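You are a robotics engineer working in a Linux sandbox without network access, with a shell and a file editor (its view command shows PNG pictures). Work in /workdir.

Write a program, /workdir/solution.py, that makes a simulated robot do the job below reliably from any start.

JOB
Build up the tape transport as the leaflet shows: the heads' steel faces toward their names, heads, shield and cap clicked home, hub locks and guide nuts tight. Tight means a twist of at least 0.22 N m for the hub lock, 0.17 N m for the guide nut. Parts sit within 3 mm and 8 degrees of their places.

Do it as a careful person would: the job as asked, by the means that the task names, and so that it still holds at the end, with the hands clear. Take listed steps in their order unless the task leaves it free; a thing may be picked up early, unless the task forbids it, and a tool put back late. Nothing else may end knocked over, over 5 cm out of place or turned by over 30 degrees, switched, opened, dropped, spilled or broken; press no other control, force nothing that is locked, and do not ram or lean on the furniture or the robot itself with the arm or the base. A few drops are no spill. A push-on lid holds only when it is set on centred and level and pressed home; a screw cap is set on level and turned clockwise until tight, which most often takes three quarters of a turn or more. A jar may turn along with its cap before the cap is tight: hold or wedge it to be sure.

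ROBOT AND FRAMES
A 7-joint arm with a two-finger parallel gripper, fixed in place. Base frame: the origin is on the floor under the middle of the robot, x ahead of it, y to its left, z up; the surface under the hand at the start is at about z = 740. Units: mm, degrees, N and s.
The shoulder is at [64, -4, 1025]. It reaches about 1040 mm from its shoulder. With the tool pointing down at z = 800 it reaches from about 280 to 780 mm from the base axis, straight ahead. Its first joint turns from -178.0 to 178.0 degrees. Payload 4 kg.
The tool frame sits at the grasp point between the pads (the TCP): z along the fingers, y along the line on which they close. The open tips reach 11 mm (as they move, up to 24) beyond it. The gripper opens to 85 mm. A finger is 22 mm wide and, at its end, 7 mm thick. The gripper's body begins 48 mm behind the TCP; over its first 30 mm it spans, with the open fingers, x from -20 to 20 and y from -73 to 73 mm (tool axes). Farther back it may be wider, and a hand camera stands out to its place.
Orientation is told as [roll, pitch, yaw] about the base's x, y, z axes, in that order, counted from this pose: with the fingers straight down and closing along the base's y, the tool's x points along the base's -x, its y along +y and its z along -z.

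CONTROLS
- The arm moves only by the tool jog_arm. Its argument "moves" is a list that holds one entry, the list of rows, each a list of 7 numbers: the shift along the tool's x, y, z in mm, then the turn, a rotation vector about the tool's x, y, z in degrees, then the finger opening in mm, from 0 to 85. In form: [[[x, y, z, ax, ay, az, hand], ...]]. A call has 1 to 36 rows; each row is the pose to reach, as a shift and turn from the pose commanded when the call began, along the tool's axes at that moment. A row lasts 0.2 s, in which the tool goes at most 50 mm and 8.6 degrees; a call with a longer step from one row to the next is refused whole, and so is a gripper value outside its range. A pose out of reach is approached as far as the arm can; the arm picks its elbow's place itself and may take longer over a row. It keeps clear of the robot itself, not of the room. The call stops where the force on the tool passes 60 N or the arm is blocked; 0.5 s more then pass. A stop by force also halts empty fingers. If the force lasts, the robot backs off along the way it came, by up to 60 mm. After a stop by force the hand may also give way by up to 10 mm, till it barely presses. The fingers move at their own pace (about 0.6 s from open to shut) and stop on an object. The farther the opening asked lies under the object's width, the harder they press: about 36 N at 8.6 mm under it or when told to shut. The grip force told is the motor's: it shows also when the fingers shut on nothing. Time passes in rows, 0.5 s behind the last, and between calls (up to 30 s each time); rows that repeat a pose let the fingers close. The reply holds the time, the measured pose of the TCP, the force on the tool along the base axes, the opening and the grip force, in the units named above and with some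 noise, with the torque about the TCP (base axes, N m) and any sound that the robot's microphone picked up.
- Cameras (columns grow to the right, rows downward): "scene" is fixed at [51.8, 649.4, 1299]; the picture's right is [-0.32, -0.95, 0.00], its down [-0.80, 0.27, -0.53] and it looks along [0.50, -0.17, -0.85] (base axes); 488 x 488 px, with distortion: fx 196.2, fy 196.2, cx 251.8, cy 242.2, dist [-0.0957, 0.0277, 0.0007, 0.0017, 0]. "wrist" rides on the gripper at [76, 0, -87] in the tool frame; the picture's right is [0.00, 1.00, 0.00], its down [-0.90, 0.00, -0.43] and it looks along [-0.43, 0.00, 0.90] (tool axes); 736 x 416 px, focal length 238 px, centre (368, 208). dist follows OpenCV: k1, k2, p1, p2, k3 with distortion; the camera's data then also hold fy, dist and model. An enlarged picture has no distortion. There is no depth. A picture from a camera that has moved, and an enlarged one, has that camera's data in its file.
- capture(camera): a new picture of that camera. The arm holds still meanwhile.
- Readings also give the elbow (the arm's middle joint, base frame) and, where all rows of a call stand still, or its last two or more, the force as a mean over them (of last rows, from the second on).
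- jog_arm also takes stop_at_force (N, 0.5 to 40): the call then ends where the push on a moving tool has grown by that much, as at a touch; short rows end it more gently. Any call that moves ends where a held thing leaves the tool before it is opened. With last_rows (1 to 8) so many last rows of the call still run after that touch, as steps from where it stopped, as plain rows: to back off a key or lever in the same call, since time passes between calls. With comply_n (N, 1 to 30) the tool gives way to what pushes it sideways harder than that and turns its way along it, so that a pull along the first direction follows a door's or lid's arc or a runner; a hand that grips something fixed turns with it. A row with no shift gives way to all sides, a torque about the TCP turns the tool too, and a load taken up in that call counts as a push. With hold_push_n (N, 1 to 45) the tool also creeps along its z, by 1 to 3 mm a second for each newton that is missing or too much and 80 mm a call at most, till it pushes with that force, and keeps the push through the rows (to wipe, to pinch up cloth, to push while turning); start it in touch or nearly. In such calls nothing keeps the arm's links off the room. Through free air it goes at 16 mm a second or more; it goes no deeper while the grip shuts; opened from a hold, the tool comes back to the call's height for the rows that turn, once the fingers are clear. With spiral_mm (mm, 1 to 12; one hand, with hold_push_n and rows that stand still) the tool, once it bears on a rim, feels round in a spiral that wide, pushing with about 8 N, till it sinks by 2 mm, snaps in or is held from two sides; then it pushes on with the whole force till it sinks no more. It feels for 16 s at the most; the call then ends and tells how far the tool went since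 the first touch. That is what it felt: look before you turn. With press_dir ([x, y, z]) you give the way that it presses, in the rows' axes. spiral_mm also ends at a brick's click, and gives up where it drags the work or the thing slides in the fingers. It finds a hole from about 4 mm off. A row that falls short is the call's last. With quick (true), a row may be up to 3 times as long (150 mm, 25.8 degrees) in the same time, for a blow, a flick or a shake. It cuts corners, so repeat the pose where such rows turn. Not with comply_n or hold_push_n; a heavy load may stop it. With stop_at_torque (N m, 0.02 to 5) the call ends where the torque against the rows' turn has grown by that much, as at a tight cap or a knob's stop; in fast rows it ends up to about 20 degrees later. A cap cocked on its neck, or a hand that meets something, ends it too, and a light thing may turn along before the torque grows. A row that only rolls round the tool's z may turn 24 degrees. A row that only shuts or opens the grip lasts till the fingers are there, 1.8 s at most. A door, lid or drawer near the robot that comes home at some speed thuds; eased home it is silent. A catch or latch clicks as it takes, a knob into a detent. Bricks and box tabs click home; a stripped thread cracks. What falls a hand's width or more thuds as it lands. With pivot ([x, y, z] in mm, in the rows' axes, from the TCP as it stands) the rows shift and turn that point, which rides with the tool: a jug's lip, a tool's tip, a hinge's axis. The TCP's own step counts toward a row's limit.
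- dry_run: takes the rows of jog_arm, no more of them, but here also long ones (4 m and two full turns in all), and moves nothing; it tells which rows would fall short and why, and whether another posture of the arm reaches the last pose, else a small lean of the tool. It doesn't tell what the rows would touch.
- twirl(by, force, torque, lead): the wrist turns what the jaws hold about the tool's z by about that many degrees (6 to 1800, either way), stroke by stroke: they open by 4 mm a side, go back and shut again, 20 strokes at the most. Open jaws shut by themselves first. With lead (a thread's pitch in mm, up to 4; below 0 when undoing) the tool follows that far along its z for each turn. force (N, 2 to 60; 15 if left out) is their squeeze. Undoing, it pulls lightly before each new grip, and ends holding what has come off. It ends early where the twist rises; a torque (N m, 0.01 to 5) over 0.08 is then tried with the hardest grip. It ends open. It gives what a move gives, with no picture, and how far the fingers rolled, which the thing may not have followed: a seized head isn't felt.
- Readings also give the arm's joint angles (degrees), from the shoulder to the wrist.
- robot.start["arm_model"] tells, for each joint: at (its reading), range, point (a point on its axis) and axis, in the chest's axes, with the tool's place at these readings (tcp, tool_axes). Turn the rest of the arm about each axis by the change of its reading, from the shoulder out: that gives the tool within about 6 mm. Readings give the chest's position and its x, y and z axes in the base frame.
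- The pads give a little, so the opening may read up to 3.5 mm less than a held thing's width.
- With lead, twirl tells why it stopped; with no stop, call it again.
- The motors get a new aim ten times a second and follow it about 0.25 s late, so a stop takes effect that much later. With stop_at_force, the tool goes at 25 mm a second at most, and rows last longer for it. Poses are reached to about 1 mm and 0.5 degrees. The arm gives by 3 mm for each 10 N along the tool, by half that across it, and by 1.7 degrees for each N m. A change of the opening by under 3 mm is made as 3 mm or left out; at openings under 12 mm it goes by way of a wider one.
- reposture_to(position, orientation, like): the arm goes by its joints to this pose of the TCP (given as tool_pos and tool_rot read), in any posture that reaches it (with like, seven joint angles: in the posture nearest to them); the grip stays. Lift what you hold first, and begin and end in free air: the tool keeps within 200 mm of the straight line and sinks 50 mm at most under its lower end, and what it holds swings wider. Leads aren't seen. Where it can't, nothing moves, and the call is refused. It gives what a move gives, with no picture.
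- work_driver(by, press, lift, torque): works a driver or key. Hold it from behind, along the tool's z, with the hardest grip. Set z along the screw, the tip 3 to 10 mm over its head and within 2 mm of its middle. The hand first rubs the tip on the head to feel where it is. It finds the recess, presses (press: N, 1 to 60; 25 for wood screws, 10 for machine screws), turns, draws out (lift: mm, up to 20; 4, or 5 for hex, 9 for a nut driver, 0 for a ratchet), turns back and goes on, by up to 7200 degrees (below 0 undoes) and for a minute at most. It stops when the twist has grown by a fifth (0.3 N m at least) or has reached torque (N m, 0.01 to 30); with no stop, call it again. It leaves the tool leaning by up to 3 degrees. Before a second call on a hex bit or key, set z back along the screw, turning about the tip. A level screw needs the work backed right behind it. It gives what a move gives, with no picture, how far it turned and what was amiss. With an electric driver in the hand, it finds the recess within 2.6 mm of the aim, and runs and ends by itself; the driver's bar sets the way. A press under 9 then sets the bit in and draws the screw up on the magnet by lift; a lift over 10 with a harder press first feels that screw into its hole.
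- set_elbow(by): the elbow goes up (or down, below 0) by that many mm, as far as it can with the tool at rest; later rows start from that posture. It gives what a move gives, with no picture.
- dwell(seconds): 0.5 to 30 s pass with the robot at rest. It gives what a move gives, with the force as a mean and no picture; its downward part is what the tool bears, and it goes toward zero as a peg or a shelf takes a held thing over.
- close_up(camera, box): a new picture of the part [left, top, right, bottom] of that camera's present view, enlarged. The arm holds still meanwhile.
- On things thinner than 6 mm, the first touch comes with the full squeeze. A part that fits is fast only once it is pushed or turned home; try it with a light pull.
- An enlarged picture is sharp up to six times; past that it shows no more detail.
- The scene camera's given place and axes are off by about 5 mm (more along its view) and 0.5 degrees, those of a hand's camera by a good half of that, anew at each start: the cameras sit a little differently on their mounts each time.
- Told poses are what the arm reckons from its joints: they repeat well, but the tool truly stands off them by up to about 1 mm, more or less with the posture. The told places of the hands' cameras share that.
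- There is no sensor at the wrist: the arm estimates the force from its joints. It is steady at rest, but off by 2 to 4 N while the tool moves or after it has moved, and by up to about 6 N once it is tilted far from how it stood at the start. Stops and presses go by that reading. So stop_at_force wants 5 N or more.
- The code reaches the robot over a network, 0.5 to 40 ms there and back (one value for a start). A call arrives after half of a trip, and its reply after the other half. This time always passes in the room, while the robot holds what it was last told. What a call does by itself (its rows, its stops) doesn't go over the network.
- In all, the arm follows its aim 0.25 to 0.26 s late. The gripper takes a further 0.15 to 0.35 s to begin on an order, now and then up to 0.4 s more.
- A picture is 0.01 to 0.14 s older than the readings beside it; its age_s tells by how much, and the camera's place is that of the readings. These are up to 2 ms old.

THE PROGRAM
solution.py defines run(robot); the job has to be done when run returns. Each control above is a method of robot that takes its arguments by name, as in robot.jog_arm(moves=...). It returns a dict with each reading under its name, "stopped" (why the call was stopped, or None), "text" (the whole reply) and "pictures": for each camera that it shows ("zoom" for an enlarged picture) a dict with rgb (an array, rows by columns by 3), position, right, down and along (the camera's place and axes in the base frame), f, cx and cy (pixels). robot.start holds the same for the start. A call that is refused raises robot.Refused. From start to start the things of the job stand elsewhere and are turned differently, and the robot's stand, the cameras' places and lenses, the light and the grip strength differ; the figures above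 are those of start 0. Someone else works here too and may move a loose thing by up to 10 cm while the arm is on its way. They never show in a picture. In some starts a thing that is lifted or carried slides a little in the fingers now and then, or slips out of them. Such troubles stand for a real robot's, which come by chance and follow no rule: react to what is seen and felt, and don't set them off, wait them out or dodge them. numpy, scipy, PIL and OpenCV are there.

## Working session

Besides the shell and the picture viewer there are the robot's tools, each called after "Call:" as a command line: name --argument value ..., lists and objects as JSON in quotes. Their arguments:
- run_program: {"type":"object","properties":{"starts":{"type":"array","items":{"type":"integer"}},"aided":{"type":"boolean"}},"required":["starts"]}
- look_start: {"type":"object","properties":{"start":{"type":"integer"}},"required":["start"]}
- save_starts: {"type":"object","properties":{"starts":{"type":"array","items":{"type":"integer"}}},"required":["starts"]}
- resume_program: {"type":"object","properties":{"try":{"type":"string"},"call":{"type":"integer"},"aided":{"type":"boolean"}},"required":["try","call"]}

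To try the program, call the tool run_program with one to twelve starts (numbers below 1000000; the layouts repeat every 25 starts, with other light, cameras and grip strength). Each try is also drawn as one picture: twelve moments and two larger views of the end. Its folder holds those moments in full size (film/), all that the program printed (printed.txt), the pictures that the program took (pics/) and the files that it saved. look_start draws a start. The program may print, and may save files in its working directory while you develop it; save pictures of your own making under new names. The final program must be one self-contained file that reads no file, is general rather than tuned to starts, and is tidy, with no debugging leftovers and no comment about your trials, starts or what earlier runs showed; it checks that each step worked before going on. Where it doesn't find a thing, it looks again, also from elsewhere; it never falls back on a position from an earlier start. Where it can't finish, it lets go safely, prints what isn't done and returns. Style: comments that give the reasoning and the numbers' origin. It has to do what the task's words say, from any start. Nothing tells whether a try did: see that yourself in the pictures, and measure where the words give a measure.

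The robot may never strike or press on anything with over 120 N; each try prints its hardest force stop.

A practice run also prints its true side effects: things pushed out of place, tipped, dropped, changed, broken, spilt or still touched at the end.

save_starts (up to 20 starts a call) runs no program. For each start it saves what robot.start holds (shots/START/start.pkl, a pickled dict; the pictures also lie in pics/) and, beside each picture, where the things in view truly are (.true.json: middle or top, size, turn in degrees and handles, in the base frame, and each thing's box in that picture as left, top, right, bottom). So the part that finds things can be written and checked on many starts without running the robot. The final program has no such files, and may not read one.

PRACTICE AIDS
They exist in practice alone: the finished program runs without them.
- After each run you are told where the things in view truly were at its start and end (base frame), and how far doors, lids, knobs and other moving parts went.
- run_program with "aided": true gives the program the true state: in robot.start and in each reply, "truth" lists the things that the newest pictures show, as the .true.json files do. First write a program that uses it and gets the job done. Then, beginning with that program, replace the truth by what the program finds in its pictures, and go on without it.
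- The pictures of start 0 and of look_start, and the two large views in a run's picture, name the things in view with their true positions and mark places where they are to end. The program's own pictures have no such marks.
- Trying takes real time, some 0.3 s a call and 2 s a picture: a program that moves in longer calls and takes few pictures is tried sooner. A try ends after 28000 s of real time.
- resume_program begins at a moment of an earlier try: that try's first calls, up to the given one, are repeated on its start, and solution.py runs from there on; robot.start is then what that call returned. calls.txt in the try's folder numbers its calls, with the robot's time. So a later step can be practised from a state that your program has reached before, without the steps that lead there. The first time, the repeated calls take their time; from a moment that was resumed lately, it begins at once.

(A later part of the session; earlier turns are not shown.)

```bash
cd /workdir; cat dev/p5_find.py; cat dev/p6_world.py; cat dev/p7_look.py
```

```text
def level_grid(centre, cell, nx, ny=None):
    x, y = np.meshgrid(np.arange(-nx, nx + 1), np.arange(-(ny or nx), (ny or nx) + 1))
    return np.dstack([x, y, 0 * x]) * cell + centre


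def edge_field(image):
    """The edges of an image as cosine and sine of twice their direction; faint ones count less."""
    light = np.log(image.astype(np.float32) + 20)
    gx, gy = (cv2.Sobel(light, cv2.CV_32F, *d) / 8 for d in ((1, 0), (0, 1)))
    a, b = (gy * gy - gx * gx).sum(2), -2 * (gx * gy).sum(2)
    return np.stack([a, b]) / (np.hypot(a, b) + 0.05 ** 2)


def tint_weights(shape, seen):
    """Shares of the skin's patches in the colour score: a small patch of its own colour counts much."""
    solids = shape.skin[:, 7].astype(int)
    weights = {}
    for name in set(shape.tints) - {None}:
        area = seen * np.isin(solids, [i for i, tint in enumerate(shape.tints) if tint == name])
        weights[name] = area / np.sqrt(area.sum(-1, keepdims=True) + 1e-6)
    total = sum(w.sum(-1, keepdims=True) for w in weights.values())
    return {name: w / (total + 1e-6) for name, w in weights.items()}


def guesses(kind, views, spot, span, covers=(), count=6):
    """The poses near a spot on the ground whose outline and colours match the pictures best.

    Each attitude of the model is laid over each picture at every shift; the pictures' scores
    are then added up for each place in space.
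    """
    shape, R = kind.shape, kind.attitudes
    cell = max(shape.size / 28, 0.9)
    n, k = math.ceil(span / cell), math.ceil(1.5 * shape.size / cell)
    rise = -((shape.points - shape.middle) @ R[:, 2].T).min(0)
    middles = spot + rise[:, None] * UP
    centre = spot + rise.mean() * UP
    places = np.array(list(itertools.product(range(-n, n + 1), range(-n, n + 1), np.array([-6, -3, 0, 3, 6]) / cell)))
    margin = n + math.ceil(8 / cell)
    grid = level_grid(centre, cell, k + margin)
    total = np.zeros((len(R), len(places)), np.float32)
    for view in views:
        eye = view.pose[:3, 3]
        seen = view.sees(grid, covers).astype(np.float32)
        if seen[k:-k, k:-k].mean() < 0.3:
            continue

        def flat(points):
            ray = np.einsum("nij,nkj->nki", R, points - shape.middle) + middles[:, None] - eye
            return (eye[:2] + ray[..., :2] * (centre[2] - eye[2]) / ray[..., 2:] - centre[:2]) / cell

        eyes = np.einsum("nij,ni->nj", R, eye - middles) + shape.middle
        points, directions, shown = shape.edges(eyes, every=2)
        at = flat(points)
        dx, dy = np.moveaxis(unit(flat(points + 0.1 * directions) - at), -1, 0)
        share = shown / (shown.sum(1, keepdims=True) + 1e-6)
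        layers = [(cv2.GaussianBlur(field * seen, (0, 0), 0.7), at, share * weight) for field, weight in
                  zip(edge_field(view.plan(view.rgb, grid)), (dx * dx - dy * dy, 2 * dx * dy))]
        at = flat(np.broadcast_to(shape.skin[:, :3], (len(R), len(shape.skin), 3)))
        layers += [(view.plan(view.tint(name), grid) * seen, at, 0.6 * weight)
                   for name, weight in tint_weights(shape, shape.faces(eyes)).items()]
        score = 0
        for image, at, weight in layers:
            rows, items = np.nonzero(weight)
            x, y = np.clip(np.rint(at[rows, items]).astype(int) + k, 0, 2 * k).T
            used, columns = np.unique(y * (2 * k + 1) + x, return_inverse=True)
            windows = np.lib.stride_tricks.sliding_window_view(image, (2 * margin + 1,) * 2)[divmod(used, 2 * k + 1)]
            model = sparse.csr_matrix((weight[rows, items].astype(np.float32), (rows, columns)), (len(R), len(used)))
            score = score + model @ windows.reshape(len(used), (2 * margin + 1) ** 2).astype(np.float32)
        slant = (centre - eye)[:2] / (eye[2] - centre[2])
        x, y = np.clip(np.rint(places[:, :2] + places[:, 2:] * slant).astype(int) + margin, 0, 2 * margin).T
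        total += score[:, y * (2 * margin + 1) + x]
    total -= 0.003 * cell * np.abs(places[:, 2])
    best, poses = total.argmax(1), []
    for i in np.argsort(-total.max(1)):
        pose = frame(R[i], middles[i] + places[best[i]] * cell - R[i] @ shape.middle)
        if all((angle(pose[:3, 2], other[:3, 2]) if kind.round else apart(pose, other)[1]) > 22 for other in poses):
            poses.append(pose)
            if len(poses) == count:
                break
    return poses


def spill(kind, pose, view):
    """How much of the thing's colour lies 4 mm outside its outline, where there should be none."""
    if kind.tint in ("steel", "pale", "green"):       # the table's and the mat's own colours
        return 0.0
    middle = apply(pose, kind.shape.middle)
    centre, ways = view.project(middle), np.array([heading(a)[:2] for a in range(0, 360, 15)])
    support = ((view.project(apply(pose, kind.shape.points)) - centre) @ ways.T).max(0)
    support += 4 * view.f / np.linalg.norm(middle - view.pose[:3, 3])
    radii = (support / np.maximum(ways @ ways.T, 1e-3)).min(1)
    return sample(view.tint(kind.tint), (centre + radii[:, None] * ways)[None]).mean()


def judge(kind, pose, views, covers=()):
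    """How well the pictures bear out a pose, from 0 to 1: its edges, and less so its colours."""
    shape = kind.shape
    edges = edge_support(shape, pose, views, covers, slack=max(0.7, shape.size / 120))
    points, fits, areas = apply(pose, shape.skin[:, :3]), [], []
    for view in views:
        seen = shape.faces(apply(inv(pose), view.pose[None, :3, 3]))[0] * view.sees(points, covers)
        pixels = view.project(points)[None]
        fit = sum(weight @ sample(view.tint(name), pixels)[0] for name, weight in tint_weights(shape, seen).items())
        fits.append(min(1.0, fit / 0.8) * ramp(spill(kind, pose, view), 0.8, 0.3))
        areas.append(seen.sum())
    return edges * (0.25 + 0.75 * np.average(fits, weights=areas)) if sum(areas) else 0.0


def settle(shape, pose, views, covers=(), reach=None):
    """Fits a guess. One picture alone hardly tells the height, which is then kept as it is."""
    reach = reach or max(2.0, shape.size / 22)
    middle = apply(pose, shape.middle)[None]
    spread = 2.0 if sum(view.sees(middle, covers)[0] for view in views) > 1 else 0.1
    return fit_pose(shape, pose, views, np.geomspace(reach, 0.7, 4), covers, (pose, np.eye(4), (9, 9, spread, 1, 1, 1)))


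def identify(kind, views, spot, span=12, covers=(), count=6):
    """The best pose of a thing near a spot on the ground, as (score, pose)."""
    views = [view for view in views if view.sees(level_grid(spot, kind.shape.size / 2, 1), covers).any()]
    poses = [settle(kind.shape, pose, views, covers) for pose in guesses(kind, views, spot, span, covers, count)]
    return max(((judge(kind, pose, views, covers), pose) for pose in poses), key=lambda found: found[0])


class Chart:
    """Pictures laid onto a level grid, to find the spots where a kind of thing may lie."""

    CELL = 2.0

    def __init__(self, views, grid, allowed):
        self.views, self.grid = views, grid
        self.fields = [edge_field(view.plan(view.rgb, grid)) for view in views]
        self.seen, self.known = [view.sees(grid) & allowed for view in views], 0

    def spots(self, kind, count, covers):
        """Blobs of the thing's colour and size, with circles of its radius or with edges of all directions."""
        for view, seen in zip(self.views, self.seen):
            seen[seen] = view.sees(self.grid[seen], covers[self.known:])
        self.known = len(covers)
        shape = kind.shape
        radius = (shape.rounds[0, 2] if kind.round else 0.5 * shape.size) / self.CELL
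        x, y = np.meshgrid(*[np.arange(-math.ceil(radius) - 4, math.ceil(radius) + 5)] * 2)
        ring = np.exp(-((np.hypot(x, y) - radius) / 1.2) ** 2)
        ring = ring / ring.sum() * -np.exp(2j * np.arctan2(y, x))
        score = np.zeros(self.grid.shape[:2], np.float32)
        for view, seen, field in zip(self.views, self.seen, self.fields):
            seen = cv2.erode(seen.astype(np.float32), np.ones((3, 3)))
            tint = view.plan(view.tint(kind.tint), self.grid) * seen
            inner = cv2.GaussianBlur(tint, (0, 0), 0.6 * radius)
            found = inner - cv2.GaussianBlur(tint, (0, 0), 1.5 * radius) / (cv2.GaussianBlur(seen, (0, 0), 1.5 * radius) + 0.01)
            if kind.round:
                circle = cv2.filter2D(field[0] * seen, -1, ring.real) + cv2.filter2D(field[1] * seen, -1, ring.imag)
                found = 0.5 * found + circle * ramp(inner, 0, 0.5)
            elif shape.size < 30:
                a, b, busy = (cv2.GaussianBlur(layer * seen, (0, 0), radius) for layer in (*field, np.hypot(*field)))
                found = 0.5 * np.maximum(found, 0) + 2 * (busy - np.hypot(a, b)) * ramp(inner, 0, 0.4)
            score += cv2.GaussianBlur(cv2.dilate(np.maximum(found * seen, 0) ** 2, np.ones((5, 5))), (0, 0), 2)
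        score /= np.maximum(cv2.GaussianBlur(np.sum(self.seen, 0, np.float32), (0, 0), 3), 1)
        spots = []
        while len(spots) < count and score.max() > 0.06 ** 2:
            row, column = np.unravel_index(score.argmax(), score.shape)
            spots.append(self.grid[row, column])
            cv2.circle(score, (int(column), int(row)), int(1.3 * radius) + 5, 0, -1)
        return spots


def find_mat(view):
    """The mat's pose from the scene picture: a green oblong with no green around its two ends."""
    cell = 8.0
    x, y, _ = np.abs(np.moveaxis(level_grid(0, cell, 61, 26), -1, 0))
    inner = (x < MAT.shape.boxes[0, 1]) & (y < MAT.shape.boxes[0, 3])
    wings, border = inner & (x > 190), ~inner & (x > 190)        # the deck hides the middle
    kernel = (wings / wings.sum() - border / border.sum()).astype(np.float32)
    found = []
    for yaw in np.arange(-180, 0, 1.5):
        plane = frame(turn(UP, yaw), (0, 0, MAT_TOP))
        grid = apply(plane, level_grid(550 * Y, cell, 112, 68))
        image, seen = view.plan(view.rgb, grid), view.sees(grid)
        if seen.any():
            light = np.log(image.astype(np.float32) + 20)
            green = np.minimum(light[..., 1] - light[..., 0], light[..., 1] - light[..., 2])
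            green = ramp(green - np.median(green[seen & (image.max(2) > 60)]), 0, 0.15) * seen
            score = cv2.filter2D(green, -1, kernel, borderType=cv2.BORDER_CONSTANT)
            found.append((score.max(), frame(plane[:3, :3], grid.reshape(-1, 3)[score.argmax()])))
    return max(found, key=lambda item: item[0])[1]


def find_leaflet(views, mat, covers):
    """The leaflet stands behind the mat; its foot is a bright edge as long as the sheet is wide."""
    cell, found = 2.0, []
    for yaw in np.arange(-30, 30.5, 1.0):
        plane = mat @ frame(turn(UP, yaw), (0, 280, TABLE_TOP - MAT_TOP))
        grid = apply(plane, level_grid(0, cell, 200, 65))
        behind = apply(inv(mat), grid)[..., 1] > MAT.shape.boxes[0, 3] + 10
        total = weight = 0
        for view in views:
            light = np.log(view.plan(view.rgb, grid).mean(2) + 20)
            seen = view.sees(grid, covers) & behind
            total += np.clip(np.roll(light, -2, 0) - np.roll(light, 2, 0), 0, 0.12) * seen
            weight += seen
        score = cv2.blur(total / np.maximum(weight, 1), (round(420 / cell), 1))[2:-2]
        found.append((score.max(), frame(plane[:3, :3], grid[2:-2].reshape(-1, 3)[score.argmax()])))
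    return max(found, key=lambda item: item[0])[1] @ frame(turn(X, LEAFLET_SLOPE))


class Thing:
    """A thing whose pose is known. `seat` is set once it has been fitted to the deck."""

    def __init__(self, kind, pose, score=1.0):
        self.kind, self.shape, self.pose, self.score = kind, kind.shape, pose, score
        self.seat = self.cached = None

    @property
    def middle(self):
        return apply(self.pose, self.shape.middle)

    def heights(self):
        """The corner (x, y) and the heights of its top on a 1 mm grid."""
        if self.cached is None or np.abs(self.cached[0] - self.pose)[:3].max() > 1e-3:
            points = apply(self.pose, self.shape.points)
            low, high = np.floor(points.min(0) - 4).astype(int), np.ceil(points.max(0) + 4).astype(int)
            above = np.stack(np.mgrid[low[0]:high[0], low[1]:high[1], high[2]:high[2] + 1], -1)[:, :, 0]
            depth = self.shape.entry(apply(inv(self.pose), above), -self.pose[2, :3])
            self.cached = self.pose, low[:2], (high[2] - depth).astype(np.float32)
        return self.cached[1:]


class Relief:
    """The height of all that stands on the table, widened by a margin; the hand has to stay above it."""

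    CORNER = np.array([-700, -1300])

    def __init__(self, things, margin=2):
        self.top = np.full((2100, 2600), TABLE_TOP, np.float32)
        for thing in things:
            corner, heights = thing.heights()
            x, y = corner - self.CORNER
            patch = self.top[x:x + heights.shape[0], y:y + heights.shape[1]]
            np.maximum(patch, heights, out=patch)
        self.top = cv2.dilate(self.top, cv2.getStructuringElement(cv2.MORPH_ELLIPSE, (2 * margin + 1,) * 2))

    def height(self, points):
        x, y = np.moveaxis(np.rint(points[..., :2] - self.CORNER).astype(int), -1, 0)
        return self.top[x.clip(0, self.top.shape[0] - 1), y.clip(0, self.top.shape[1] - 1)]

    def clears(self, poses, points, gap):
        """For each pose, whether all points that ride with it lie at least `gap` above the relief."""
        left = np.arange(len(poses))
        for chunk in np.split(points, [150, 600]):
            placed = chunk @ poses[left, :3, :3].transpose(0, 2, 1) + poses[left, None, :3, 3]
            left = left[(placed[..., 2] - self.height(placed) >= gap).all(1)]
        return np.isin(np.arange(len(poses)), left)


def outward(point):
    return unit(np.asarray(point) * (1, 1, 0))


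def hanging(ahead, lean=0.0, roll=0.0):
    """Tool axes with the fingers down and the camera on the side `ahead`, leaning that way and rolled."""
    return turn(np.cross(ahead, UP), lean) @ np.c_[ahead, np.cross(ahead, UP), -UP] @ turn(UP, roll)


class Bench:
    """The arm, its camera and what is known of the things on the table."""

    def __init__(self, robot):
        self.robot, self.arm = robot, Arm(robot)
        self.lens = View(robot.start["pictures"]["wrist"])
        self.camera = inv(self.arm.pose) @ self.lens.told          # its told place in the tool frame
        self.mount, self.white = np.eye(4), np.ones(3)
        self.things = []
        self.held = self.hold = None                               # the thing in the hand, and its pose there
        self.deck = self.mat = self.leaflet = None

    def relief(self, without=None, margin=2):
        return Relief([thing for thing in self.things if thing is not without and thing is not self.held], margin)

    def covers(self, without=None):
        return [(thing.shape, thing.pose) for thing in self.things
                if thing not in (without, self.held, self.mat)]

    def travel(self, T, opening=None):
        """Goes to a pose by the lowest way that keeps the hand and what it holds clear of everything."""
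        arm = self.arm
        opening = arm.opening if opening is None else min(opening, 85.0)
        points = hand_points(round(arm.width if self.held else max(arm.width, opening)))
        if self.held:
            points = np.vstack([apply(self.hold, self.held.shape.points[::4]), points])
        relief = self.relief(margin=10)
        for rise, drop in sorted(itertools.product((0, 30, 70, 120, 200), repeat=2), key=sum):
            up, over, down = arm.route(T, rise, drop)
            if relief.clears(np.array([up[-1], *over[::6], down[0]]), points, 14).all():
                break
        if np.abs(arm.kin.joints(arm.pose[None])[0] - arm.reply["joint angles"]).max() > 60:
            self.untangle()
            return self.travel(T, opening)
        if not arm.follow(paced(up + over + down) + [T], opening):
            if arm.reply["stopped"]:
                raise Setback("the hand met something on its way")
            self.untangle()
            up, over, down = arm.route(T, 0, 120)
            if not arm.follow(paced(up + over + down) + [T], opening):
                raise Setback("a pose was out of reach")
        arm.lift_elbow()

    def untangle(self):
        """High above the table, brings the arm back to its usual posture."""
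        arm = self.arm
        arm.move(arm.raised(arm.aim, max(1020 - arm.aim[2, 3], 1)))
        ahead = outward(arm.aim[:3, 3])
        arm.reposture(frame(hanging(ahead), 500 * ahead + 1050 * UP))

    def picture(self, point=None, half=None):
        """A picture from the wrist: the whole view, or enlarged to `half` mm to each side of a point."""
        if point is None:
            shot = self.robot.capture(camera="wrist")["pictures"]["wrist"]
        else:
            local = apply(inv(self.arm.pose @ self.camera @ self.mount), point)
            size = np.array(self.lens.rgb.shape[1::-1])
            side = size / size[0] * np.clip(half * self.lens.f / max(local[2], 1), size[0] / 12, size[0] / 2)
            middle = np.clip(local[:2] / max(local[2], 1) * self.lens.f + self.lens.centre, side, size - side)
            box = [round(v) for v in (*(middle - side), *(middle + side))]
            shot = self.robot.close_up(camera="wrist", box=box)["pictures"]["zoom"]
        view = View(shot, self.mount, self.white)
        self.arm.pose = view.told @ inv(self.camera)
        view.covers = [(hand_shape(round(self.arm.width)), self.arm.pose)]
        return view

    def stance(self, R, point, distance):
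        """The tool pose with axes R that has a point straight ahead of the camera."""
        return frame(R, point - R @ apply(self.camera, distance * UP))

    def overview(self, mat):
        """Pictures of the whole work area from 42 cm above it, at twice the camera's plain scale."""
        views = []
        for x, y, lean in ((-340, -70, 8), (-340, 60, 21), (0, 60, 21), (0, -70, 8), (360, -70, 8), (360, 60, 21)):
            R = hanging(mat[:3, 1], lean)
            eye = apply(mat, (x, y, 420))
            self.travel(frame(R, eye - R @ self.camera[:3, 3]), 85)
            ahead = self.arm.pose @ self.camera
            views.append(self.picture(apply(ahead, (0.1 * x, -120, 420)), 325))
            if (x, y) == (0, 60):
                wide = self.picture()
        return views, wide

    def survey(self):
        """Finds the fixed things, and with the deck as a target, how the camera sits on the hand."""
        mat = find_mat(View(self.robot.start["pictures"]["scene"]))
        views, wide = self.overview(mat)
        table = apply(mat, [(x, y, TABLE_TOP - MAT_TOP) for x in (*range(-560, -460, 10), *range(460, 560, 10))
                            for y in range(-120, 200, 10)]).reshape(20, -1, 3)
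        greys = np.vstack([view.plan(view.rgb, table)[view.sees(table)] for view in views]) + 1.0
        self.white = np.median(greys / greys.mean(1, keepdims=True), 0)
        for view in views:
            view.white = self.white
        score, deck = identify(DECK, views, mat[:3, 3], 120, count=3)
        if score < 0.3:
            raise Setback("the deck was not found")
        self.deck, self.mat = Thing(DECK, deck), Thing(MAT, mat)
        self.leaflet = Thing(LEAFLET, find_leaflet([wide], mat, [(DECK.shape, deck)]))
        self.things = [self.mat, self.deck, self.leaflet]
        close = []
        for lean, roll, distance in ((0, 140, 300), (25, 60, 220), (-12, 0, 240), (25, -60, 220), (0, -140, 300), (0, -70, 200)):
            self.travel(self.stance(hanging(outward(deck[:3, 3]), lean, roll), deck[:3, 3], distance))
            close.append(self.picture(deck[:3, 3], 200))
        deck, mount = fit_mount(DECK.shape, deck, views + close, self.mount, (8, 6, 4, 3, 2, 1.2))
        height = DECK_TOP - (MAT_TOP - TABLE_TOP) / 2 * (angle(deck[:3, 2], UP) > 0.7)      # tilted: two feet off the mat
        self.deck.pose, self.mount = fit_mount(DECK.shape, deck, views + close, mount, (1.2, 0.8, 0.5), height)
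        for view in views:
            view.pose = view.told @ self.mount
        self.mat.pose = fit_pose(MAT.shape, mat, views, (24, 16, 10, 6, 4, 2, 1.5), self.covers(),
                                 (mat, mat, (30, 30, 0.01, 1e-5, 1e-5, 0.1)))
        DEBUG('survey', self, views, close, wide)
        return views

    def ground(self, points):
        """The points, set down on the deck, the mat or the table."""
        z = np.full(points.shape[:-1], TABLE_TOP)
        for thing in (self.mat, self.deck):
            local = apply(inv(thing.pose), np.concatenate([points[..., :2], z[..., None]], -1))
            z = np.where((np.abs(local[..., :2]) < thing.shape.boxes[0, [1, 3]]).all(-1), z - local[..., 2], z)
        return np.concatenate([points[..., :2], z[..., None]], -1)

    def overlaps(self, kind, pose, without=None):
        """Whether a thing in this pose would share room with a known one."""
        def sunk(shape, T, other, U):
            return (other.distance(apply(inv(U) @ T, shape.skin[:, :3])) < -1.0).mean() > 0.12

        for shape, T in self.covers(without):
            if np.linalg.norm(T[:3, 3] - pose[:3, 3]) < 2 * (shape.size + kind.shape.size):
                if sunk(kind.shape, pose, shape, T) or sunk(shape, T, kind.shape, pose):
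                    return True
        posts = np.c_[DECK.shape.rounds[:, :2], DECK.shape.rounds[:, 3] + 3]
        return kind.shape.distance(apply(inv(pose) @ self.deck.pose, posts)).min() < -2

    def lacking(self, kind):
        return STOCK[kind] - sum(thing.kind is kind for thing in self.things)

    def take_stock(self, views, on_deck=False):
        """Looks in these pictures for the things whose places are not known, large ones first."""
        grid = self.ground(apply(self.mat.pose, level_grid((10, 50, 0), Chart.CELL, 290, 126)))
        chart = Chart(views, grid + 8 * UP, (grid[..., 2] > MAT_TOP + 10) == on_deck)
        doubtful = []
        for kind in STOCK:
            for spot in chart.spots(kind, self.lacking(kind) + 5, self.covers()) if self.lacking(kind) else ():
                score, pose = identify(kind, views, self.ground(spot), max(12, 0.3 * kind.shape.size), self.covers(), 3)
                DEBUG('cand', kind, (score, pose))
                thing = Thing(kind, pose, score)
                if apply(inv(self.mat.pose), thing.middle)[1] < TABLE_FRONT or self.overlaps(kind, pose):
                    continue
                (self.things if score > kind.sure else doubtful).append(thing)
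                if not self.lacking(kind):
                    break
        for thing in sorted(doubtful, key=lambda thing: thing.kind.sure - thing.score):
            if thing.score > 0.5 * thing.kind.sure and self.lacking(thing.kind) and not self.overlaps(thing.kind, thing.pose):
                self.things.append(thing)
```

```bash
cd /workdir; cat dev/p8_plan.py; cat dev/e5.py; cat dev/lib0.py; cat dev/t.py; cat dev/m.py
```

```text
def lean_of(tools):
    return np.degrees(np.arccos(np.clip(-tools[..., 2, 2], -1, 1)))


class Goal:
    """Poses in which a part may be put down, with a cost each; `seats` is None for the bare mat."""

    def __init__(self, poses, costs=0.0, seats=None):
        self.poses, self.costs = np.array(poses).reshape(-1, 4, 4), costs
        self.seats = seats or [None] * len(self.poses)


class Planner(Bench):
    """Chooses how to take a part so that it can also be put where it has to go."""

    def seat_pose(self, seat):
        return next(thing.pose for thing in self.things if thing.kind is seat.base) @ seat.pose

    def seat_goal(self, seats):
        """A part that may slide the last bit can be let go a little early where the fingers lack room."""
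        options = [(shift(z=early) @ self.seat_pose(seat) @ alike, 0.25 * early, seat) for seat in seats
                   for alike in seat.kind.alike if alike[2, 2] > 0
                   for early in ((0,) if seat.torque or seat.depth < 12 else (0, 3, 7))]
        poses, costs, seats = zip(*options) if options else ((), (), ())
        return Goal(poses, np.array(costs), seats)

    def free_spots(self, thing):
        """The most open places on the mat that the hand reaches from straight above, with a cost each."""
        cell = 4.0
        grid = apply(self.mat.pose, level_grid(0, cell, 106, 36))
        free = np.pad(self.relief(thing).height(grid) < MAT_TOP + 1, 1)
        room = cv2.distanceTransform(free.astype(np.uint8), cv2.DIST_L2, 5)[1:-1, 1:-1] * cell - thing.shape.size
        radius = np.hypot(grid[..., 0], grid[..., 1])
        cost = ((60 - room).clip(0) / 30) ** 2 + (np.abs(radius - 590) / 130) ** 4 + np.linalg.norm(grid - thing.middle, axis=2) / 700
        cost[(room < 3) | (radius > 760)] = np.inf
        spots = []
        while len(spots) < 6 and np.isfinite(cost.min()):
            spots.append((grid.reshape(-1, 3)[cost.argmin()], cost.min()))
            cost[np.linalg.norm(grid - spots[-1][0], axis=2) < 45] = np.inf
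        return spots

    def mat_goal(self, thing, lying):
        """On the mat: upright, or lying with the underside pointing away, so that the next grasp can right it."""
        shape, poses, costs = thing.shape, [], []
        for spot, cost in self.free_spots(thing):
            if lying:
                ways = [turn(UP, yaw) @ outward(spot) for yaw in (-70, -50, -30, 0, 30, 50, 70)]
                turns = [np.c_[UP, np.cross(UP, way), -way] @ turn(UP, spin) for way in ways for spin in range(0, 360, 90)]
            else:
                turns = spins(UP, np.arange(0, 360, 15))
            for R in turns:
                poses.append(frame(R, spot - R @ shape.middle * (1, 1, 0) - (shape.points @ R[2]).min() * UP))
                costs.append(cost)
        return Goal(poses, np.array(costs))

    def goals(self, thing, seat):
        """The seat, and places where the part can be taken anew in a better way, with the cost of that detour."""
        yield 0.0, self.seat_goal([seat])
        if thing.kind not in (ERASE, RECORD, PLAY):
            yield 3.0, self.mat_goal(thing, lying=False)
        elif not self.lacking(RACK):
            slots = [Seat(thing.kind, xy, 10, 17, base=RACK) for xy in SLOTS for _ in range(2)]
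            for slot in slots[1::2]:
                slot.pose = slot.pose @ frame(turn(UP, 180))
            relief = self.relief(thing)
            yield 3.0, self.seat_goal([slot for slot in slots if relief.clears(
                self.seat_pose(slot)[None], thing.shape.points * (1.3, 1.3, 0), -2)[0]])
        if thing.shape.size < 30:
            yield 10.5, self.mat_goal(thing, lying=True)

    def effort(self, tools, easy_lean):
        """A cost for tool poses at the work: it grows with their lean and as the closing line leaves the level."""
        lean, skew = lean_of(tools), np.degrees(np.arcsin(np.abs(tools[:, 2, 1]).clip(0, 1)))
        cost = self.arm.kin.strain(tools) + (lean / easy_lean) ** 2 + (skew / 15) ** 2
        return np.where((lean > 68) | (skew > 42), np.inf, cost)

    def cheapest(self, relief, tools, costs, widths, limit=np.inf):
        """The number of the cheapest pose that leaves the hand room at these openings, or None."""
        order = np.argsort(costs)[:np.sum(costs < limit)]
        for batch in np.split(order, [3, 12, 40]):
            for width in widths:
                batch = batch[relief.clears(tools[batch], hand_points(round(width)), 1.2)]
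            if len(batch):
                return batch[0]
        return None

    def placing(self, goal, grasp):
        """The costs of a goal's poses with this grasp. A part to be screwed must lie along the tool's axis."""
        costs = goal.costs + self.effort(goal.poses @ grasp, 25)
        if any(seat and seat.torque for seat in goal.seats[:1]) and (lean_of(grasp) > 4 or np.hypot(*inv(grasp)[:2, 3]) > 2.5):
            costs = costs + np.inf
        return costs

    def plan(self, thing, seat):
        """The best way to take a part, as (grasp, the part's pose, thickness, opening), or None."""
        relief, starts = self.relief(thing), thing.pose @ thing.kind.alike
        families = [(family, self.effort(starts @ family[1][0], 35)) for family in grasp_families(thing.kind)]
        best, found = 45.0, None
        for detour, goal in self.goals(thing, seat):
            if detour >= best:
                break
            ranked = [(taking.min(), self.placing(goal, family[1][0]).min(initial=np.inf), family, taking)
                      for family, taking in families if taking.min() < best]
            for least_take, least_put, (thickness, grasps, costs), taking in sorted(ranked, key=lambda item: item[0] + item[1]):
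                for (grasp, cost), (play, tight) in itertools.product(zip(grasps, costs), ((15, 0.0), (7, 1.5))):
                    left = best - detour - cost - tight
                    if least_take + least_put < left:
                        i = self.cheapest(relief, starts @ grasp, taking, (thickness + play, thickness), left - least_put)
                        put = None if i is None else self.landing(relief, goal, grasp, thickness, left - taking[i])
                        if put is not None:
                            best, found = best - left + taking[i] + put[0], (grasp, starts[i], thickness, thickness + play)
        DEBUG('plan', thing, best, found)
        return found

    def landing(self, relief, goal, grasp, thickness, limit):
        """The best of a goal's poses for a part held with this grasp, as (cost, pose, seat), or None."""
        costs = self.placing(goal, grasp)
        j = self.cheapest(relief, goal.poses @ grasp, costs, (thickness + 7, thickness), limit)
        return None if j is None else (costs[j], goal.poses[j], goal.seats[j])

    def destination(self, thing, seat, grasp, thickness):
        """Where to put the part as it now lies in the hand, as (pose, seat or None), or None."""
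        relief, best, found = self.relief(thing), 60.0, None
        for detour, goal in self.goals(thing, seat):
            put = self.landing(relief, goal, grasp, thickness, best - detour) if detour < best else None
            if put is not None:
                best, found = detour + put[0], put[1:]
        return found


import pickle
np.set_printoptions(precision=2,suppress=True,linewidth=200)
LOG=open('log.txt','a')
def log(*a): print(*a,file=LOG,flush=True)
def vec(T): return np.r_[T[:3,3],Rotation.from_matrix(T[:3,:3]).as_rotvec(degrees=True)]
def pack(v): return dict(rgb=v.rgb,f=v.f,fy=v.fy,cx=v.centre[0],cy=v.centre[1],position=v.told[:3,3],right=v.told[:3,0],down=v.told[:3,1],along=v.told[:3,2],hand=v.covers[0][1])
def DEBUG(tag,b,views,close,wide):
    pickle.dump(dict(views=[pack(v) for v in views],close=[pack(v) for v in close],wide=pack(wide),mount=b.mount,white=b.white,deck=b.deck.pose,mat=b.mat.pose,leaflet=b.leaflet.pose),open('survey.pkl','wb'))
    log('deck',vec(b.deck.pose),'mount',vec(b.mount),'t',b.arm.reply['time'])
_f=Arm.note
def note(self,reply,aim=None):
    r=_f(self,reply,aim); log('  ',reply['time'],np.array(reply['joint angles']),self.kin.joints(self.pose[None])[0][[0,4,6]],reply['stopped'] or '', 'SHORT' if 'out of reach' in reply['text'] else ''); return r
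Arm.note=note
def run(robot):
    b=Bench(robot); b.survey()
import glob,time,sys,os,pickle,json
for f in sorted(glob.glob('/workdir/dev/p[0-9]_*.py'))+['/workdir/dev/draw.py']: exec(compile(open(f).read(),f,'exec'))
np.set_printoptions(precision=2,suppress=True,linewidth=200)
def vec(T): return np.r_[T[:3,3],Rotation.from_matrix(T[:3,:3]).as_rotvec(degrees=True)]
def DEBUG(*a): pass
def unpack(d,mount,white,w=85):
    v=View(d,mount,white); v.covers=[(hand_shape(d.get('w',w)),d['hand'])]; return v
def bench(st):
    S=pickle.load(open(glob.glob(f'/workdir/runs/02[01]_start{st}/survey.pkl')[0],'rb'))
    class R: start=pickle.load(open(f'/workdir/shots/{st}/start.pkl','rb'))
    b=Bench(R); b.mount,b.white=S['mount'],S['white']
    b.deck,b.mat,b.leaflet=Thing(DECK,S['deck']),Thing(MAT,S['mat']),Thing(LEAFLET,S['leaflet']); b.things=[b.mat,b.deck,b.leaflet]
    return b,[unpack(d,b.mount,b.white) for d in S['views']],[unpack(d,b.mount,b.white) for d in S['close']]
def truth(st): return json.load(open(f'/workdir/shots/{st}/pics/000_scene.true.json'))['things']
def crop(V,t,half=45,n=130,cov=()):
    v=max(V,key=lambda v:v.sees(level_grid(t.middle,15,1),cov).sum()+0.1*unit(v.pose[:3,3]-t.middle)[2])
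    c=v.project(t.middle); r=max(half,t.shape.size*1.1)*0.6*v.f/np.linalg.norm(v.pose[:3,3]-t.middle); k=n/2/r
    im=draw(v,[(t.shape,t.pose)],k); im=cv2.getRectSubPix(im,(n,n),tuple(map(float,(c+.5)*k)))
    cv2.putText(im,f'{t.kind.name[:8]} {t.score:.2f}',(2,12),0,0.42,(0,255,255),1); return im
exec(open('dev/lib0.py').read())
Bench=Planner; K={k.name:k for k in STOCK}
for st in map(int,sys.argv[1:]):
    b,V,C=bench(st); b.things+=[Thing(K[n],T) for n,T in pickle.load(open(f'dev/things{st}.pkl','rb'))]
    for x in b.things[3:]:
        P=apply(x.pose,x.shape.points); x.pose=shift(z=-(P[:,2]-b.ground(P)[:,2]).min())@x.pose
    txt=''; t=time.time()
    def DEBUG(tag,th,best,found): global last; last=best
    for seat in STEPS:
        th=min((x for x in b.things if x.kind is seat.kind and not x.seat),key=lambda x:np.linalg.norm(x.middle-b.seat_pose(seat)[:3,3]))
        name=' '+''.join(w[:3] for w in seat.kind.name.split())
        for n in range(4):
            f=b.plan(th,seat)
            if not f: txt+=name+'!!FAIL'; break
            T,s2=b.destination(th,seat,f[0],f[2])
            a,p=lean_of(f[1]@f[0]),lean_of(T@f[0])
            if s2 is not seat or last>2.5 or n: txt+=name+f'[{"S" if s2 is seat else "R" if s2 else "M" if T[2,2]>.9 else "L"} {a:.0f}/{p:.0f} c{last:.1f}{"t" if f[3]-f[2]<10 else ""}]'; name=''
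            th.pose=T
            if s2 is seat: break
        th.pose=b.seat_pose(seat); th.seat=seat
    print(st,round(time.time()-t),'s',txt)
import sys,cv2,numpy as np
# usage: m.py out cols scale files...
out,cols,sc=sys.argv[1],int(sys.argv[2]),float(sys.argv[3])
ims=[]
for f in sys.argv[4:]:
    im=cv2.imread(f)
    if im is None: print('missing',f); continue
    im=cv2.resize(im,None,fx=sc,fy=sc,interpolation=cv2.INTER_AREA if sc<1 else cv2.INTER_CUBIC)
    cv2.putText(im,f.split('/')[-1][:-4],(3,14),0,0.5,(0,255,255),1)
    ims.append(im)
H=max(i.shape[0] for i in ims);W=max(i.shape[1] for i in ims)
rows=(len(ims)+cols-1)//cols
M=np.zeros((H*rows,W*cols,3),np.uint8)
for k,i in enumerate(ims): M[k//cols*H:k//cols*H+i.shape[0],k%cols*W:k%cols*W+i.shape[1]]=i
cv2.imwrite(out,M)
```

View /workdir/start0/pics/000_wrist.png

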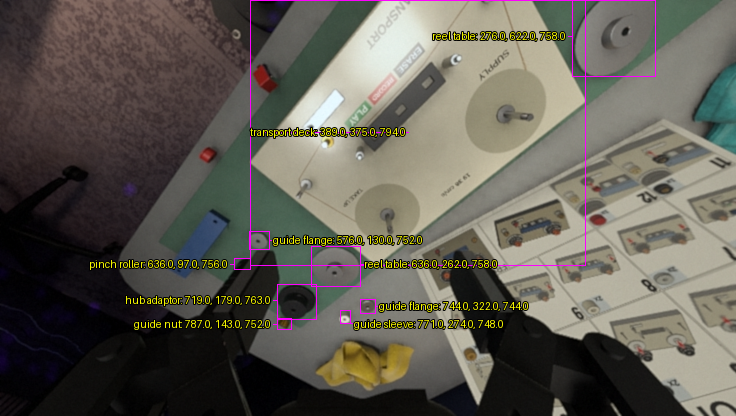

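```bash
cd /workdir; cat dev/draw.py; python3 - <<'E'
import json,glob,collections
c=collections.Counter()
for f in glob.glob('shots/*/pics/*.true.json'):
    for t in json.load(open(f))['things']: c[t.get('name') or t.get('what')]+=1
print(c)
print(json.load(open('shots/0/pics/000_scene.true.json'))['things'][:2])
E
python3 dev/m.py view/sc.png 5 0.8 shots/{0,1,2,3,4,5,6,7,8,9}/pics/000_scene.png
```

```text
def draw(view,items,sc=1.0,covers=()):
    im=cv2.resize(view.rgb[:,:,::-1],None,fx=sc,fy=sc,interpolation=cv2.INTER_CUBIC).copy()
    for shape,pose in items:
        f=match_edges(shape,pose,view,0.9,covers)
        if f is None: continue
        px=(view.project(f[0])+0.5)*sc-0.5
        q=f[3]*np.exp(-(f[2]/np.maximum(0.6*f[4],1))**2)
        for p,c in zip(px,q): cv2.circle(im,(int(p[0]*8),int(p[1]*8)),8,(0,255,0) if c>0.35 else (255,0,255),-1,cv2.LINE_AA,3)
    return im
def sheet(ims,cols,name):
    H=max(i.shape[0] for i in ims);W=max(i.shape[1] for i in ims)
    M=np.zeros((H*((len(ims)+cols-1)//cols),W*cols,3),np.uint8)
    for k,i in enumerate(ims): M[k//cols*H:k//cols*H+i.shape[0],k%cols*W:k%cols*W+i.shape[1]]=i
    cv2.imwrite(name,M)
def loadview(path,mount=np.eye(4)):
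    r=pickle.load(open(path,'rb'))
    tool=frame(Rotation.from_euler('xyz',r['tool_rot'],degrees=True).as_matrix()@FLIP,r['tool_pos']) if 'tool_pos' in r else None
    v=View(list(r['pictures'].values())[0],mount); v.reply=r; v.tool=tool
    return v
import pickle
np.set_printoptions(precision=2,suppress=True,linewidth=200)
Counter({'guide flange': 160, 'reel table': 80, 'hub adaptor': 80, 'hub lock': 80, 'guide nut': 80, 'guide sleeve': 78, 'transport deck': 40, 'pinch roller': 40, 'black erase head': 2})
[{'name': 'transport deck', 'centre': [389.0, 375.0, 794.0], 'size': [360.0, 250.0, 92.0], 'yaw': -45.0, 'tilt': 0, 'foot_top_z': [748.0, 840.0], 'box': [238, 179, 343, 288]}, {'name': 'reel table', 'centre': [276.0, 622.0, 758.0], 'size': [90.0, 90.0, 20.0], 'yaw': -45.0, 'tilt': 0, 'foot_top_z': [748.0, 768.0], 'box': [220, 266, 251, 295]}]
```

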